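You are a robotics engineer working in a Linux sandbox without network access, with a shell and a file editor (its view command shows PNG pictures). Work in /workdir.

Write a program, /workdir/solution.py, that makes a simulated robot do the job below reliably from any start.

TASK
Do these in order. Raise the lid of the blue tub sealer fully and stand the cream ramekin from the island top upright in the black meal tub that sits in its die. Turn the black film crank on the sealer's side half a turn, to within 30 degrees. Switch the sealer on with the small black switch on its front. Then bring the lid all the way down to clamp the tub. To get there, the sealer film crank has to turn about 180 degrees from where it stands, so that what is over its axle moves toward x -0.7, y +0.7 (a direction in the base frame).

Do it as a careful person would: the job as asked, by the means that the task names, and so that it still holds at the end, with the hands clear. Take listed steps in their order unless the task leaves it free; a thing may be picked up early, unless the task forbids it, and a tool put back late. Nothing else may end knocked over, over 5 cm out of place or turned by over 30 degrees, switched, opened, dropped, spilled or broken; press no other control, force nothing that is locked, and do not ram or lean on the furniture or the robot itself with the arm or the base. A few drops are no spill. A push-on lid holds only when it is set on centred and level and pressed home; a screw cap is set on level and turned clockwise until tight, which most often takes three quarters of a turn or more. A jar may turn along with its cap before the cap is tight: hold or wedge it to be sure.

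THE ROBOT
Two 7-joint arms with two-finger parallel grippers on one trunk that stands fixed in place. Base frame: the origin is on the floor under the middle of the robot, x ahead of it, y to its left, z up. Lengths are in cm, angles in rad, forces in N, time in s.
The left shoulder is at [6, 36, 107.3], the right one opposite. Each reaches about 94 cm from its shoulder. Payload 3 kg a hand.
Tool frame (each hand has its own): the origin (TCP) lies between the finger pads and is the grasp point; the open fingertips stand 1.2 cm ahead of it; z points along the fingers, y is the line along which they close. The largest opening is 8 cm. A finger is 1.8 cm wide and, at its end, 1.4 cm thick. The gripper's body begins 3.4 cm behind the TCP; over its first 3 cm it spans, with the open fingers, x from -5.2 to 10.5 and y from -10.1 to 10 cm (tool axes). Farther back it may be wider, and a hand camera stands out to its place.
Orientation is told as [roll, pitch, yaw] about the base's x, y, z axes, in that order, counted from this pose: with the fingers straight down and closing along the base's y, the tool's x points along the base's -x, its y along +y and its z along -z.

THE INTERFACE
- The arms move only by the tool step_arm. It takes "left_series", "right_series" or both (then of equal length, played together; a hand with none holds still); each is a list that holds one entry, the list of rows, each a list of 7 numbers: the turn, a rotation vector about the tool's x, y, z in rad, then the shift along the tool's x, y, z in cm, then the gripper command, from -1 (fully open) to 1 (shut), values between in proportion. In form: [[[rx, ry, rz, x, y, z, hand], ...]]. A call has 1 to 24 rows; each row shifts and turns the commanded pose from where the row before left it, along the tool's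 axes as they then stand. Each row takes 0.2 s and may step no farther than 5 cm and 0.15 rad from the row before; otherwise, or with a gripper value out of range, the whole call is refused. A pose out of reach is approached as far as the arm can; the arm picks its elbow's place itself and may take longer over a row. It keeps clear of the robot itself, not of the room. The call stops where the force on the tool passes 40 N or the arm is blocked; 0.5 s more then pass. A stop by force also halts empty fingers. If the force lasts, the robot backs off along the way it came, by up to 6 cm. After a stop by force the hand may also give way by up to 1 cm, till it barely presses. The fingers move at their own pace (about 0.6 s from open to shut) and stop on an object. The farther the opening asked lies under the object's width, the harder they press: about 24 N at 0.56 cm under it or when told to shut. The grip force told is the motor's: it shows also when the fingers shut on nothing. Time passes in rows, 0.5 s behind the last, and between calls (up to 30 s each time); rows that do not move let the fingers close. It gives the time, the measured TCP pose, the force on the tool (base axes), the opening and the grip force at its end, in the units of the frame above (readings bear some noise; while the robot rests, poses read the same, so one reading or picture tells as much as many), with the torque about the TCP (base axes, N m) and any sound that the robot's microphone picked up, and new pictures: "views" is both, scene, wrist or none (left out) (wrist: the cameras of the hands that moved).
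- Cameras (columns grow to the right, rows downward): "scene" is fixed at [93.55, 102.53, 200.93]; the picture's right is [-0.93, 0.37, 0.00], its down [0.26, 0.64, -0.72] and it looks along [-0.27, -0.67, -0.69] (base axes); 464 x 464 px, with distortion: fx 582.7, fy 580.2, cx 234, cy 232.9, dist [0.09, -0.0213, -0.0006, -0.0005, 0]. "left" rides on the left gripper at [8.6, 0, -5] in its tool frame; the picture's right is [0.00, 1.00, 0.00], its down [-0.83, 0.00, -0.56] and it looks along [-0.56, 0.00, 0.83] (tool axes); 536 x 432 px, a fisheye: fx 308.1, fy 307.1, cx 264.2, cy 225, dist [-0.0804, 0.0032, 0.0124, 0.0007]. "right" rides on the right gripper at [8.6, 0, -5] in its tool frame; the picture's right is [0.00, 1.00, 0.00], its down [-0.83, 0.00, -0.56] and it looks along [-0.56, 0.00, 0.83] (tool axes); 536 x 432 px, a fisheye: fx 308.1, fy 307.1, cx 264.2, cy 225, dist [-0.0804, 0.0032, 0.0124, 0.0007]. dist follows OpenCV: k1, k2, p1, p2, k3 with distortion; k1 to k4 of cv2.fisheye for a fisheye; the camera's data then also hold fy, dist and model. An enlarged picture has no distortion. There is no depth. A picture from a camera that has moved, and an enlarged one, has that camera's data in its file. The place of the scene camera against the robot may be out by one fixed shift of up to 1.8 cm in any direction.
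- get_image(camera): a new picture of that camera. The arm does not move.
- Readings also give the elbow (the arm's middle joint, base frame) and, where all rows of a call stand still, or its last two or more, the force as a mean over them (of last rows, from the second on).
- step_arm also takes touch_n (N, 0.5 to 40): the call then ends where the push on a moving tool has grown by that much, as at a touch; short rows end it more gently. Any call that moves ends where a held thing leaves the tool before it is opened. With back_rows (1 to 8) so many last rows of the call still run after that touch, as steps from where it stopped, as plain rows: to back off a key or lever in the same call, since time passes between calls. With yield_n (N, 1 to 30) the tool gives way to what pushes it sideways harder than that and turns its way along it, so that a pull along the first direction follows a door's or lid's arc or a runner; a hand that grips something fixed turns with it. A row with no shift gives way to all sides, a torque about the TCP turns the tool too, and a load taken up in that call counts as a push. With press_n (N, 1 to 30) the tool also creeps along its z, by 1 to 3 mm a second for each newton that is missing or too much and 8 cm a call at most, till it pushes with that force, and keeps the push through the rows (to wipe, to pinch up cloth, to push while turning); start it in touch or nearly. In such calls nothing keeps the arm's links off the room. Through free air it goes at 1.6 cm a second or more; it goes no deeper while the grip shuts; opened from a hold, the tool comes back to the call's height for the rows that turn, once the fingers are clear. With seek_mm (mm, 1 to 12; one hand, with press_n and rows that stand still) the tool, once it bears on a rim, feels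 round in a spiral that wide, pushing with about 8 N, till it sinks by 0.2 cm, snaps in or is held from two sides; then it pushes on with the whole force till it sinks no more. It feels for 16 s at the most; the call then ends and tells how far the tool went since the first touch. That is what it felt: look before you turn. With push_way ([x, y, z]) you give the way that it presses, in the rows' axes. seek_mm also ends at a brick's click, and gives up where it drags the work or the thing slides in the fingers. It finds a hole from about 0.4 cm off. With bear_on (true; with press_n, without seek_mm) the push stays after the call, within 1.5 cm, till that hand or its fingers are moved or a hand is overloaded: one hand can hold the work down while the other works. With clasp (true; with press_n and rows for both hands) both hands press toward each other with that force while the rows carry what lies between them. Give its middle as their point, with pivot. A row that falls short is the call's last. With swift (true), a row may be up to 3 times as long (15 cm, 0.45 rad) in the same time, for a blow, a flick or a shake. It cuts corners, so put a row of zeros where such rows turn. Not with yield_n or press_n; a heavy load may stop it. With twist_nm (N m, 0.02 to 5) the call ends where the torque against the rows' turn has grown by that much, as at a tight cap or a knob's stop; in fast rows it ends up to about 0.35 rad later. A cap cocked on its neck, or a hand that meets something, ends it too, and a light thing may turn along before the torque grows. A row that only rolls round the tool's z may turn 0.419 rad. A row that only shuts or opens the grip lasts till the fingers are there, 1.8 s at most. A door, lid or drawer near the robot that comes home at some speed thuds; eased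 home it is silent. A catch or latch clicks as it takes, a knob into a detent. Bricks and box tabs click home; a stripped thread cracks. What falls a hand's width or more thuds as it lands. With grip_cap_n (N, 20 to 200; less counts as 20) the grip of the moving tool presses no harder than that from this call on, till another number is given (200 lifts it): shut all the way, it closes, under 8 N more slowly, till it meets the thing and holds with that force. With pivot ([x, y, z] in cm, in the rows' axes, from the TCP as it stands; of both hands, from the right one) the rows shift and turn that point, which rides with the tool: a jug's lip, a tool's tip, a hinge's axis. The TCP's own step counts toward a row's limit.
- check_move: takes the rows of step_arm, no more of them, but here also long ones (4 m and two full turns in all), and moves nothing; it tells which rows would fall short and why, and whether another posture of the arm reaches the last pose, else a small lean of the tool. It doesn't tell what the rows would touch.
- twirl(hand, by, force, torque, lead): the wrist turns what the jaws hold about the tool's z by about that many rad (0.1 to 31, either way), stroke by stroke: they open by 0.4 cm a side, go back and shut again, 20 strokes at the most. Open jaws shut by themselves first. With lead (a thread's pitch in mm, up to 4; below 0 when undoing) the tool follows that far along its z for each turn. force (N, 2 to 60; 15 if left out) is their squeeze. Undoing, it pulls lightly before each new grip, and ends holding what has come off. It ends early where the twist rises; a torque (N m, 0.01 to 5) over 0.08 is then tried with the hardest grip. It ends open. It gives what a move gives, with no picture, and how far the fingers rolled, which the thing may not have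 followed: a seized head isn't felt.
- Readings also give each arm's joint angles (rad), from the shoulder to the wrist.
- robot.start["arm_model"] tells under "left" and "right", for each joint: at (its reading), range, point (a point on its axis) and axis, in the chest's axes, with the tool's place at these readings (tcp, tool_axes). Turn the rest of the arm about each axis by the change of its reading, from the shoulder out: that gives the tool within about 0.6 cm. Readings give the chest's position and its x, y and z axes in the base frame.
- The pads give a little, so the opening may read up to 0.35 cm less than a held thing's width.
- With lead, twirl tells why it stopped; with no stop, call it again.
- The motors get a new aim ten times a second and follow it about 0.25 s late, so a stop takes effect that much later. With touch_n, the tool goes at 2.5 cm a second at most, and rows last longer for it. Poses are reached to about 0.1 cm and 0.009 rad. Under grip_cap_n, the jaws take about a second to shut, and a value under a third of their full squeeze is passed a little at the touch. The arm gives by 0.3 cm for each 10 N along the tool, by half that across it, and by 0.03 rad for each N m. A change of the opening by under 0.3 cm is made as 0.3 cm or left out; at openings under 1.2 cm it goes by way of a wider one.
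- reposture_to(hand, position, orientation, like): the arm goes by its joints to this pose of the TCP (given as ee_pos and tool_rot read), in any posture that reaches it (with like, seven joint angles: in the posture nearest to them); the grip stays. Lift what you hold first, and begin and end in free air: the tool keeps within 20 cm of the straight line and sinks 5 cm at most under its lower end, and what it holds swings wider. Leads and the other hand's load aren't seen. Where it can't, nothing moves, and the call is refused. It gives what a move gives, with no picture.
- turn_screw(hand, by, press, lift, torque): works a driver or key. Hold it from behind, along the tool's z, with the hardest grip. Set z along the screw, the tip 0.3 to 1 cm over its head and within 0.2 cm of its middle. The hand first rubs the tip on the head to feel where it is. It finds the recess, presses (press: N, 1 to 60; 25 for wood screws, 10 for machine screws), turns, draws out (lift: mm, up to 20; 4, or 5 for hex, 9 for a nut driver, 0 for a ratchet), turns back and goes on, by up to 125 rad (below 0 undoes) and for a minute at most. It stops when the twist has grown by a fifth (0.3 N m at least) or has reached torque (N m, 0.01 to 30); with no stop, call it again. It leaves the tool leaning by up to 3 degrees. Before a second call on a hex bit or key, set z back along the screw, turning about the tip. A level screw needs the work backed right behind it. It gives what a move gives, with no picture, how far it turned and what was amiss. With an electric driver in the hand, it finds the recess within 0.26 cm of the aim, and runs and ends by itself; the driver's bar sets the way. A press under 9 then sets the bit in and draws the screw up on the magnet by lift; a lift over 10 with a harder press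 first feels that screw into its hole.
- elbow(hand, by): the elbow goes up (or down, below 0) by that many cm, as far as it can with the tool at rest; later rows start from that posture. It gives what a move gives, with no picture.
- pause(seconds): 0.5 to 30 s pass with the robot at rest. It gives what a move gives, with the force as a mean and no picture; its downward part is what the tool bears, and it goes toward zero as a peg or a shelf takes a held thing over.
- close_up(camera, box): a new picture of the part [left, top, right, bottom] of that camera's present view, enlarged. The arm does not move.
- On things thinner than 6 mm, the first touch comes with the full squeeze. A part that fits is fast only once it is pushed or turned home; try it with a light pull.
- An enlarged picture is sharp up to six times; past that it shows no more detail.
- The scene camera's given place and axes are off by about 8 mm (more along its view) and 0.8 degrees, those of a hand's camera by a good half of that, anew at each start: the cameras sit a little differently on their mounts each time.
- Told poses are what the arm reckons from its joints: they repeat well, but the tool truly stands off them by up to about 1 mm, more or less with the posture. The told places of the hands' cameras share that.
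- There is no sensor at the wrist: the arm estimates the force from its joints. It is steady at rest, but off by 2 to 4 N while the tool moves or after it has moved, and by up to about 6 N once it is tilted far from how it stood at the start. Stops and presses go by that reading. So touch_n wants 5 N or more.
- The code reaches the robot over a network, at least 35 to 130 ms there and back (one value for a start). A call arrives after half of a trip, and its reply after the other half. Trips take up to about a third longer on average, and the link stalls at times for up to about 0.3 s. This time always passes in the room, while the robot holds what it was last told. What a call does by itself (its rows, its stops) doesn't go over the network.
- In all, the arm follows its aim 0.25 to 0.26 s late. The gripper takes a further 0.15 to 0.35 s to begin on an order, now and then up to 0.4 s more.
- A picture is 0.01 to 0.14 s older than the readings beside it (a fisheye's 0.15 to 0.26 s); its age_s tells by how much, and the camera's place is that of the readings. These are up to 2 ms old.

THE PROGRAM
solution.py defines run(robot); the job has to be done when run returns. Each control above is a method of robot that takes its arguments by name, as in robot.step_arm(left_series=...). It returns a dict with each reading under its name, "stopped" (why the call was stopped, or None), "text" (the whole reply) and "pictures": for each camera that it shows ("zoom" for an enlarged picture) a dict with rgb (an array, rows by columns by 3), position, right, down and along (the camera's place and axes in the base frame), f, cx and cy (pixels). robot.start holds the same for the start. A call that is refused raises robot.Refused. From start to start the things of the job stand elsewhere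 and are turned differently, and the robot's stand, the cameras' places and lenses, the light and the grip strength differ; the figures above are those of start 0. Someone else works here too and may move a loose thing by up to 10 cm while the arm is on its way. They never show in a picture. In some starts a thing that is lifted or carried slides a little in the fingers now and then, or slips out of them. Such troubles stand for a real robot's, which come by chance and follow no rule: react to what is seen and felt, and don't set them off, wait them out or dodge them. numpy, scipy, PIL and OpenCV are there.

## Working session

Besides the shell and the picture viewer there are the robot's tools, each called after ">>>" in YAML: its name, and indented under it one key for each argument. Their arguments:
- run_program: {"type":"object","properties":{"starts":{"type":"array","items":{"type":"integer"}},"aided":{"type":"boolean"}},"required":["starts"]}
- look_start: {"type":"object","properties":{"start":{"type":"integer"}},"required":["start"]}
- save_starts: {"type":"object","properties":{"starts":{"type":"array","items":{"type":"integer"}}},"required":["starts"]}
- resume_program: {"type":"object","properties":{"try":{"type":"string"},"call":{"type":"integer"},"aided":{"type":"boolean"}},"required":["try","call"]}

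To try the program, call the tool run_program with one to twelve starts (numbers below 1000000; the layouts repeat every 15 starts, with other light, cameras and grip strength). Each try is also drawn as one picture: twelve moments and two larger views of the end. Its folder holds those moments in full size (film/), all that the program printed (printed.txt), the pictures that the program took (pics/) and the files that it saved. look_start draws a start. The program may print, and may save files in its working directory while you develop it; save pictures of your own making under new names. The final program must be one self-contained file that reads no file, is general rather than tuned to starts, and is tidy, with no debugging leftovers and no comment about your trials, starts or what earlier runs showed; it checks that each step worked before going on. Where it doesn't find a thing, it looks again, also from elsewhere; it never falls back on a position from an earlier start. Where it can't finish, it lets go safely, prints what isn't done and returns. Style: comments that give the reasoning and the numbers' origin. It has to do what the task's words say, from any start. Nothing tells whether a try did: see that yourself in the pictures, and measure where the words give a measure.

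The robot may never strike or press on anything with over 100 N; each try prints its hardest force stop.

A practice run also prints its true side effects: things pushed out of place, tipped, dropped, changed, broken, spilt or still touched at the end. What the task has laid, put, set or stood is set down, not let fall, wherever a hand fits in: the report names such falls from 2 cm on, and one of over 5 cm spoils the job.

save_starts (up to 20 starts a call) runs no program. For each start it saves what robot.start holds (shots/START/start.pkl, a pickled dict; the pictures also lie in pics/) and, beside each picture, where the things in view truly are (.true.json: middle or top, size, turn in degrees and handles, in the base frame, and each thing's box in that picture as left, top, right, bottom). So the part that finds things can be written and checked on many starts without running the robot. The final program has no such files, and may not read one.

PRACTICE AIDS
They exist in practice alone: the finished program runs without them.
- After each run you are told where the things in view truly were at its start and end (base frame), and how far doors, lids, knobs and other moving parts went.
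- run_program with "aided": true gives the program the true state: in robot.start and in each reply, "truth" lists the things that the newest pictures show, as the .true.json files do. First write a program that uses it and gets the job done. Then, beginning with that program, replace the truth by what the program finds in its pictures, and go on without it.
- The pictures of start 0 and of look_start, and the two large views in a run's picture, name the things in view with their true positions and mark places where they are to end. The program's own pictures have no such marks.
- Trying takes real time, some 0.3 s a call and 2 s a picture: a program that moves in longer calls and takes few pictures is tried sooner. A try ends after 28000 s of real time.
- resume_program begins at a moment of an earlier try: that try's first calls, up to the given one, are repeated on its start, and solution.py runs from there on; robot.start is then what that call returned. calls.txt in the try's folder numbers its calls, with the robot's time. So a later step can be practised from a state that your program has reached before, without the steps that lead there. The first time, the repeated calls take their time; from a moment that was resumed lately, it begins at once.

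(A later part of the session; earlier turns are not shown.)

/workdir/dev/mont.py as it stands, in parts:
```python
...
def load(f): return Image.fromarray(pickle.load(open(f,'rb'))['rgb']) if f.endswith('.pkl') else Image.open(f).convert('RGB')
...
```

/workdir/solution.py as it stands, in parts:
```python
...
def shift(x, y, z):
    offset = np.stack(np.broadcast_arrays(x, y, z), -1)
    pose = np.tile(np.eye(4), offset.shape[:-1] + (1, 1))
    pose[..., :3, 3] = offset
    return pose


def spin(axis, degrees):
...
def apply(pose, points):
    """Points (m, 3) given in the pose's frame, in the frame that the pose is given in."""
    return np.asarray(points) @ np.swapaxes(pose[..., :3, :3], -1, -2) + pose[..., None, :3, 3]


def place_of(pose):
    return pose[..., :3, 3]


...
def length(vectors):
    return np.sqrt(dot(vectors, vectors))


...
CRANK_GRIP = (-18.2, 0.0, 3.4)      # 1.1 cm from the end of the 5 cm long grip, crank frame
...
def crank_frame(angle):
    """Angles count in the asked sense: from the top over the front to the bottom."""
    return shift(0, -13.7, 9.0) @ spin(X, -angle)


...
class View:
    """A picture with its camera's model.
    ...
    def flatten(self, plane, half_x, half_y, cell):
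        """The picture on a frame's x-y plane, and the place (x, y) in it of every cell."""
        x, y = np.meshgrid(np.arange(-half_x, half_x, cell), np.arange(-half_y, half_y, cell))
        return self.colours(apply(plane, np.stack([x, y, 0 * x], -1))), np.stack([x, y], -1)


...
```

View /workdir/pics/m.png

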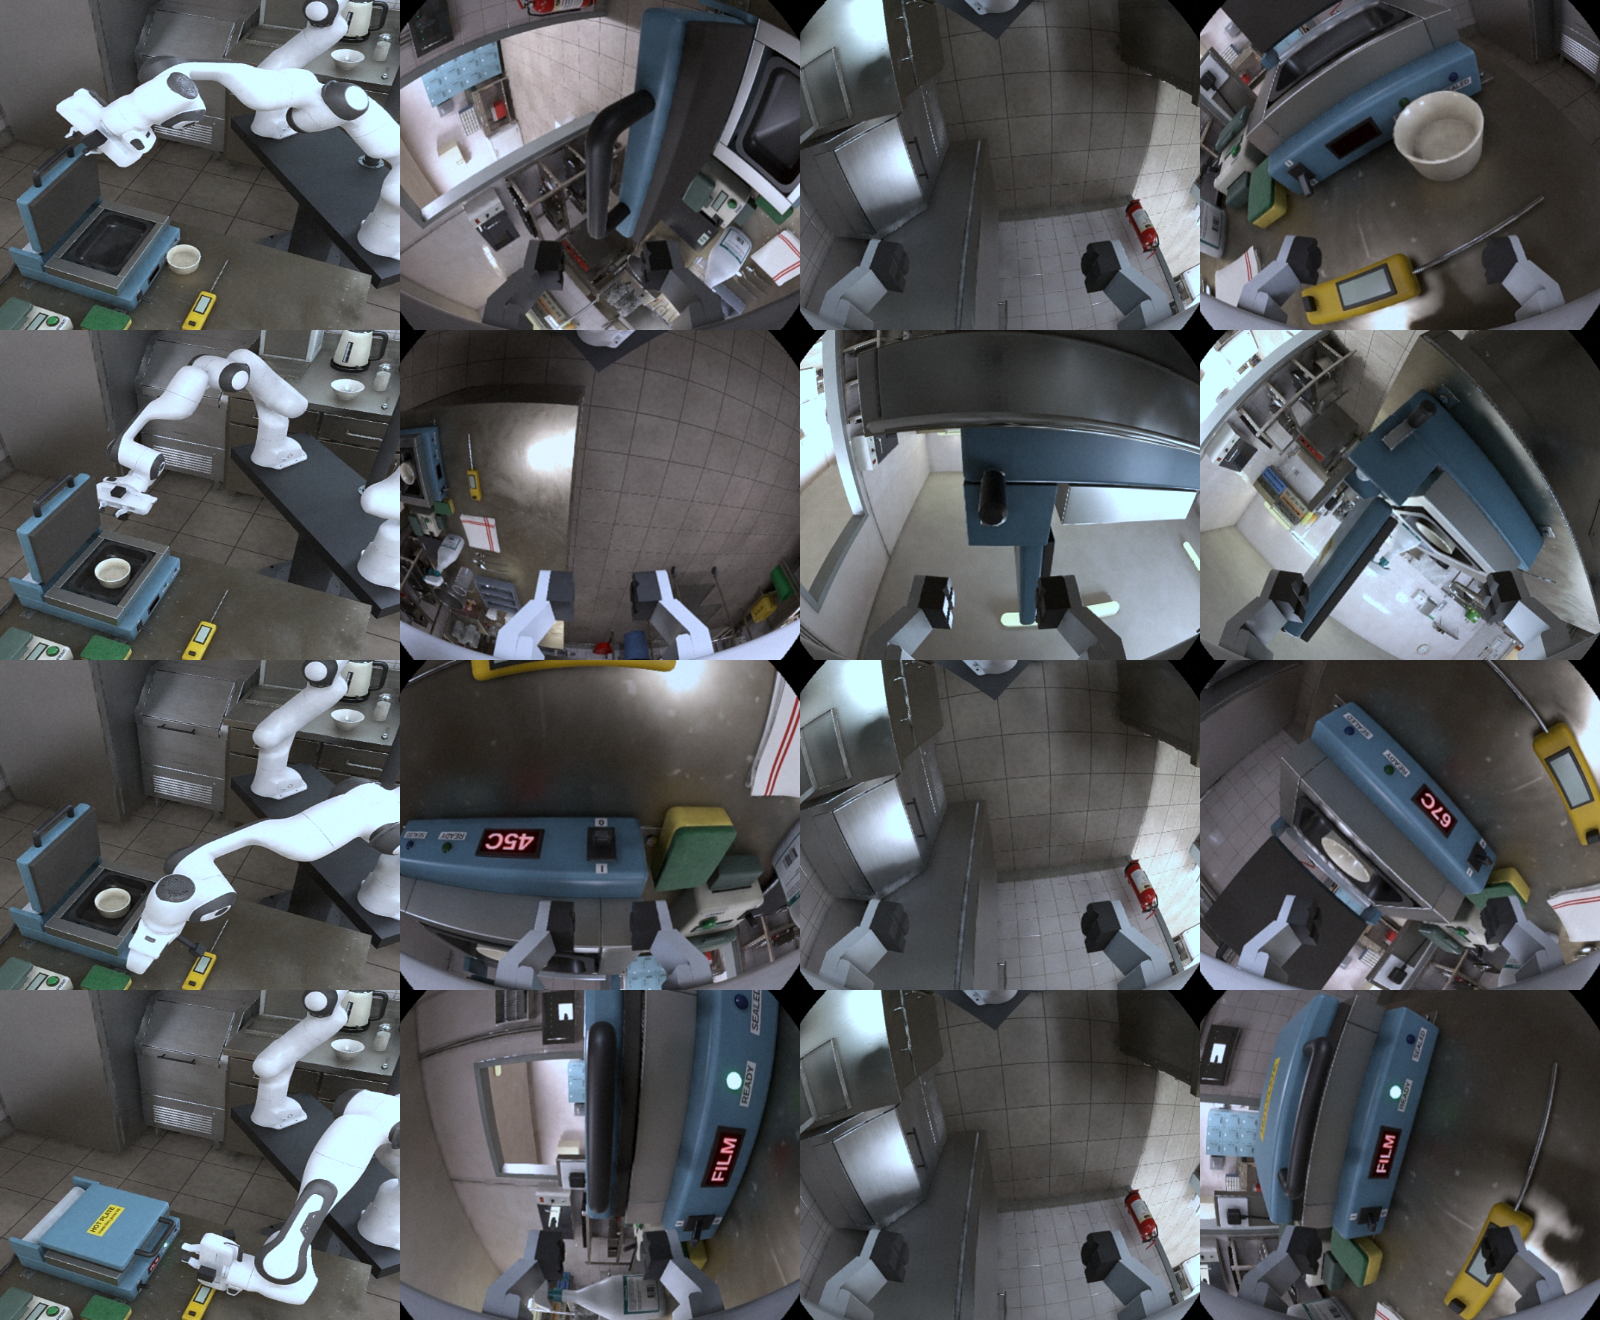

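```bash
cd /workdir && python3 - <<'E'
import sys,pickle,json; sys.path.insert(0,'.')
from solution import *
S=pickle.load(open('runs/011_start0/crank.pkl','rb'))[0]
p=lambda a: apply(S@crank_frame(a),[CRANK_GRIP])[0]
print('top moves toward',np.round((p(1)-p(0))/length(p(1)-p(0)),2), 'grip at 0',np.round(p(0),1),'axle',np.round(place_of(S@crank_frame(0)),1))
st=pickle.load(open('shots/3/start.pkl','rb')); print(st.keys()); print(st.get('text','')[:600])
for t in json.load(open('shots/0/pics/000_scene.true.json'))['things']:
    if 'seal' in t['name'] or 'tub' in t['name']: print(t)
E
cat runs/011_start0/printed.txt; tail -5 runs/011_start0/calls.txt
```

```text
top moves toward [-0.71  0.71 -0.01] grip at 0 [ 82.2  -0.6 100.6] axle [95.1 12.2 97.2]
dict_keys(['stopped', 'text', 't', 'left_ee_pos', 'left_tool_rot', 'left_ft_force', 'left_ft_torque', 'left_grip_width', 'left_grip_force', 'left_joint angles', 'left_elbow', 'right_ee_pos', 'right_tool_rot', 'right_ft_force', 'right_ft_torque', 'right_grip_width', 'right_grip_force', 'right_joint angles', 'right_elbow', 'chest position', 'chest axes', 'pictures', 'arm_model'])
t: 0.0
left_ee_pos: [40.64, 6.25, 138.07]
left_tool_rot: [-0.002, -0.002, 0.002]
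left_ft_force: [0.0, 0.0, 0.0]
left_ft_torque: [0.0, 0.0, 0.0]
left_grip_width: 7.99
left_grip_force: 0.0
left_joint angles: [0.538, -0.185, 0.143, 1.464, 0.028, 1.859, 0.688]
left_elbow: [7.28, 33.92, 139.9]
right_ee_pos: [38.49, -29.56, 144.84]
right_tool_rot: [0.0, 0.0, 0.0]
right_ft_force: [0.0, 0.0, 0.0]
right_ft_torque: [0.0, 0.0, 0.0]
right_grip_width: 7.99
right_grip_force: 0.1
right_joint angles: [0.086, -0.415, 0.066, 1.473, 0.031, 2.082, 0.161]
right_elbow: [0.81, -35.9, 139.5]
chest position: [-0.01, -
{'name': 'sealer lid', 'centre': [83.9, 23.6, 101.6], 'handles': [[73.6, 33.9, 103.1]], 'moves': 'turns', 'axis': [0.71, 0.71, 0.0], 'pivot': [92.1, 15.4, 101.5], 'now': 3.0, 'shut_open': [0.0, 85.0], 'box': [44, 271, 204, 396]}
{'name': 'sealer film crank', 'centre': [94.6, 11.6, 97.2], 'handles': [[83.2, 0.2, 100.4]], 'moves': 'turns', 'axis': [-0.71, -0.71, 0.0], 'pivot': [95.2, 12.2, 97.0], 'now': -0.0, 'shut_open': [0.0, 360.0], 'box': [25, 249, 111, 358]}
{'name': 'tub sealer power switch', 'centre': [81.0, 40.6, 90.9], 'handles': [[80.5, 41.1, 90.6]], 'moves': 'turns', 'axis': [0.71, 0.71, 0.0], 'pivot': [82.0, 39.6, 91.6], 'now': -0.0, 'shut_open': [0.0, 50.0], 'box': [161, 414, 175, 426]}
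158 225.2 s check_move
159 226.8 s step_arm
160 226.9 s get_image
161 228.6 s reposture_to
162 231.1 s reposture_to
```

```bash
cd /workdir && cat > dev/t_sv2.py <<'E'
import sys,pickle,json,os; sys.path.insert(0,'/workdir'); os.chdir('/tmp')
from solution import *
from PIL import Image
ims=[]
for run_ in ('011_start0','011_start4'):
  for tag in ('lid','switch','clamp'):
    S,ang,J,V=pickle.load(open(f'/workdir/runs/{run_}/{tag}.pkl','rb'))
    row=[]
    for d in V:
        v=View.__new__(View); v.__dict__=d; v.rgb=v.rgb.astype(np.float32)
        P=S@shift(2.7,15,3.65)@spin(X,-90)
        rgb,_=v.flatten(P,2.5,1.2,0.1)
        red=(rgb[...,0]-rgb[...,1:].max(-1))
        print(run_,tag,v.camera,'seen',np.isfinite(red).mean().round(2),'red pct',np.round(np.percentile(np.nan_to_num(red),[50,75,90,99])), 'share',np.mean(red>40).round(2))
        row.append(np.nan_to_num(v.flatten(P,4,2,0.025)[0]).astype(np.uint8))
    ims.append(np.hstack(row))
Image.fromarray(np.vstack(ims)).save('/workdir/pics/m.png')
E
python3 dev/t_sv2.py; grep -l "meal tub" shots/*/pics/*.json | head -3; grep -ho '"name": "[^"]*"' shots/*/pics/*.true.json | sort | uniq -c; ls runs/011_start0/pics
```

```text
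011_start0 lid scene seen 1.0 red pct [-3.  6.  7. 10.] share 0.0
011_start0 lid left seen 0.0 red pct [0. 0. 0. 0.] share 0.0
011_start0 lid right seen 0.0 red pct [0. 0. 0. 0.] share 0.0
011_start0 lid left seen 1.0 red pct [ 7.  8.  8. 10.] share 0.0
011_start0 switch scene seen 1.0 red pct [-39. -32. -12. -10.] share 0.0
011_start0 switch left seen 1.0 red pct [30. 44. 54. 72.] share 0.31
011_start0 switch right seen 0.0 red pct [0. 0. 0. 0.] share 0.0
011_start0 switch left seen 1.0 red pct [30. 41. 50. 61.] share 0.27
011_start0 clamp scene seen 1.0 red pct [23. 37. 49. 57.] share 0.2
011_start0 clamp left seen 1.0 red pct [34. 46. 60. 80.] share 0.36
011_start0 clamp right seen 0.0 red pct [0. 0. 0. 0.] share 0.0
011_start0 clamp left seen 1.0 red pct [24. 40. 55. 76.] share 0.25
011_start4 lid scene seen 1.0 red pct [-9. -1.  1.  3.] share 0.0
011_start4 lid left seen 0.0 red pct [0. 0. 0. 0.] share 0.0
011_start4 lid right seen 1.0 red pct [-7. -6. -5. -4.] share 0.0
011_start4 lid right seen 1.0 red pct [11. 12. 12. 13.] share 0.0
011_start4 switch scene seen 1.0 red pct [-30. -20. -17.  -8.] share 0.0
011_start4 switch left seen 0.0 red pct [0. 0. 0. 0.] share 0.0
011_start4 switch right seen 1.0 red pct [47. 61. 78. 92.] share 0.62
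011_start4 switch right seen 1.0 red pct [41. 53. 66. 80.] share 0.52
011_start4 clamp scene seen 1.0 red pct [32. 53. 63. 71.] share 0.43
011_start4 clamp left seen 0.0 red pct [0. 0. 0. 0.] share 0.0
011_start4 clamp right seen 1.0 red pct [40. 61. 78. 96.] share 0.5
011_start4 clamp right seen 1.0 red pct [ 30.  72. 102. 125.] share 0.44
shots/37/pics/000_left.true.json
shots/37/pics/000_right.true.json
shots/37/pics/000_scene.true.json
     18 "name": "label printer plug"
      3 "name": "label printer power switch"
      3 "name": "label printer print button"
      6 "name": "meal tub"
      3 "name": "printer roll cover"
    165 "name": "ramekin"
    165 "name": "sealer film crank"
    165 "name": "sealer lid"
     12 "name": "spray bottle trigger"
    165 "name": "tub sealer power switch"
000_left.json
000_left.png
000_right.json
000_right.png
000_scene.json
000_scene.png
010_left.json
010_left.png
019_left.json
019_left.png
025_left.json
025_left.png
055_scene.json
055_scene.png
056_left.json
056_left.png
057_right.json
057_right.png
063_left.json
063_left.png
067_left.json
067_left.png
075_left.json
075_left.png
077_left.json
077_left.png
082_left.json
082_left.png
084_left.json
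084_left.png
087_left.json
087_left.png
091_left.json
091_left.png
094_left.json
094_left.png
116_scene.json
116_scene.png
117_left.json
117_left.png
118_right.json
118_right.png
123_right.json
123_right.png
142_scene.json
142_scene.png
143_left.json
143_left.png
144_right.json
144_right.png
148_left.json
148_left.png
181_scene.json
181_scene.png
182_left.json
182_left.png
183_right.json
183_right.png
188_left.json
188_left.png
```

View /workdir/pics/m.png

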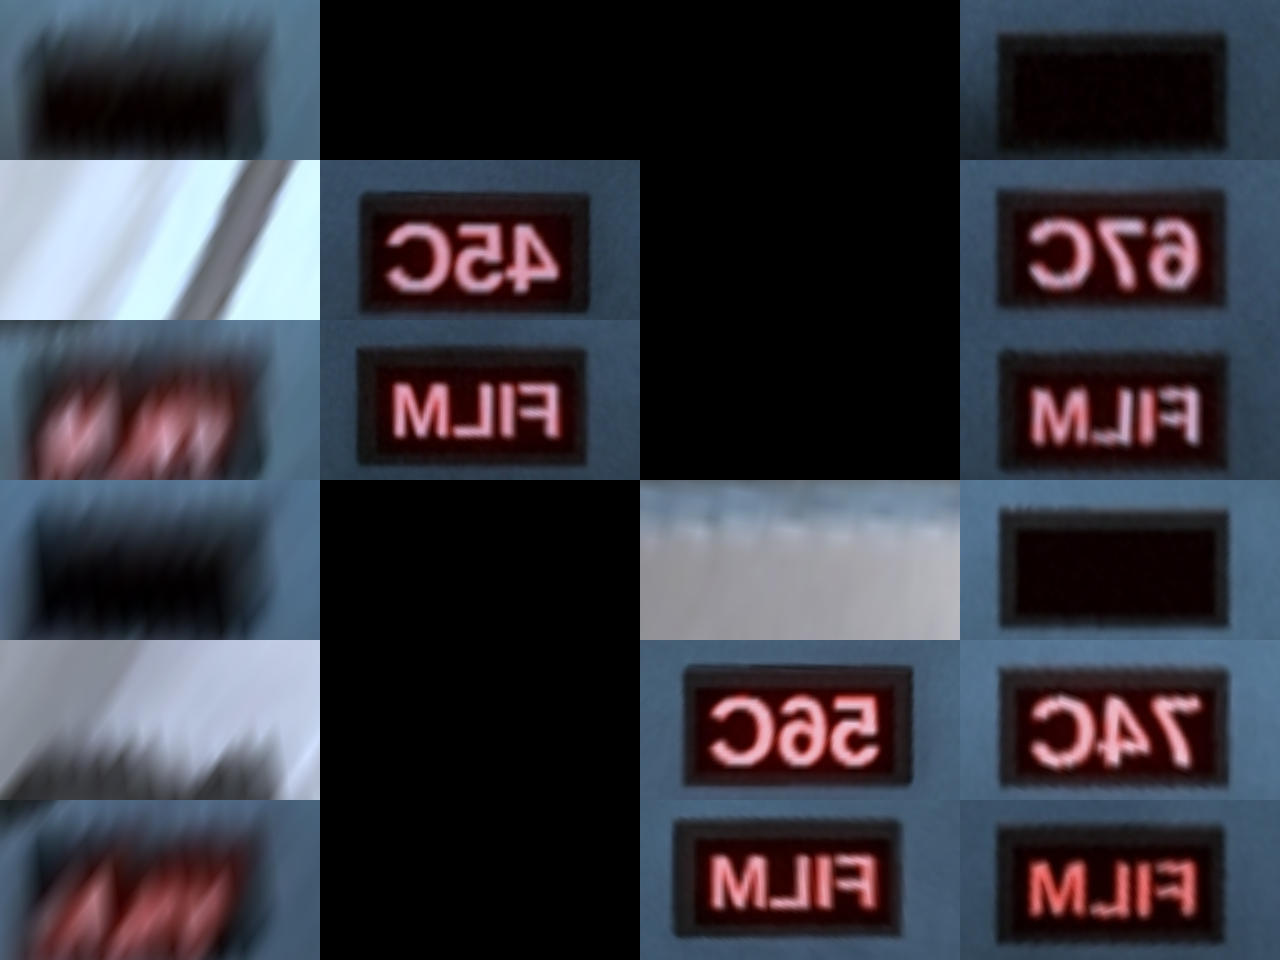

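```bash
cd /workdir && python3 - <<'E'
import sys,pickle,json,glob; sys.path.insert(0,'.')
for t in json.load(open('shots/37/pics/000_scene.true.json'))['things']:
    if 'tub'==t['name'][-3:] or 'ram' in t['name']: print(t)
from solution import *
from PIL import Image
S=pickle.load(open('runs/011_start0/crank.pkl','rb'))[0]
ims=[]
for n in ('087','091','094'):
    j=json.load(open(f'runs/011_start0/pics/{n}_left.json')); j['rgb']=np.array(Image.open(f'runs/011_start0/pics/{n}_left.png').convert('RGB'))
    v=View('left',j,np.eye(4),np.ones(3)); print(np.round(place_of(np.linalg.inv(S)@v.pose),1))
    row=[]
    for z in (11.2,6.9):
        rgb,pl=v.flatten(S@shift(0,3,z),14,11,0.04)
        im=(255*(np.nan_to_num(rgb)/255)**0.6).astype(np.uint8).copy()
        for x in range(-14,15): cv2.line(im,(int((x+14)/0.04),270),(int((x+14)/0.04),280+10*(x%5==0)),(255,0,0))
        for y in range(-11,12): cv2.line(im,(345,int((y+11)/0.04)),(355+10*(y%5==0),int((y+11)/0.04)),(255,0,0))
        row.append(im)
    ims.append(np.vstack(row))
Image.fromarray(np.hstack(ims)).resize((1890,990)).save('pics/m.png')
E
```

```text
{'name': 'ramekin', 'centre': [50.6, 56.6, 90.0], 'size': [8.6, 8.6, 4.0], 'yaw': -121.0, 'tilt': 0, 'foot_top_z': [88.0, 92.0], 'box': [169, 348, 207, 379]}
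{'name': 'meal tub', 'centre': [69.3, 38.2, 96.7], 'size': [19.0, 14.0, 4.5], 'yaw': 45.0, 'tilt': 0, 'foot_top_z': [94.5, 99.0], 'box': [124, 297, 198, 308]}
[-4.4 11.7 22.2]
[-4.5 11.7 14.8]
[-4.5 11.8 24.7]
```

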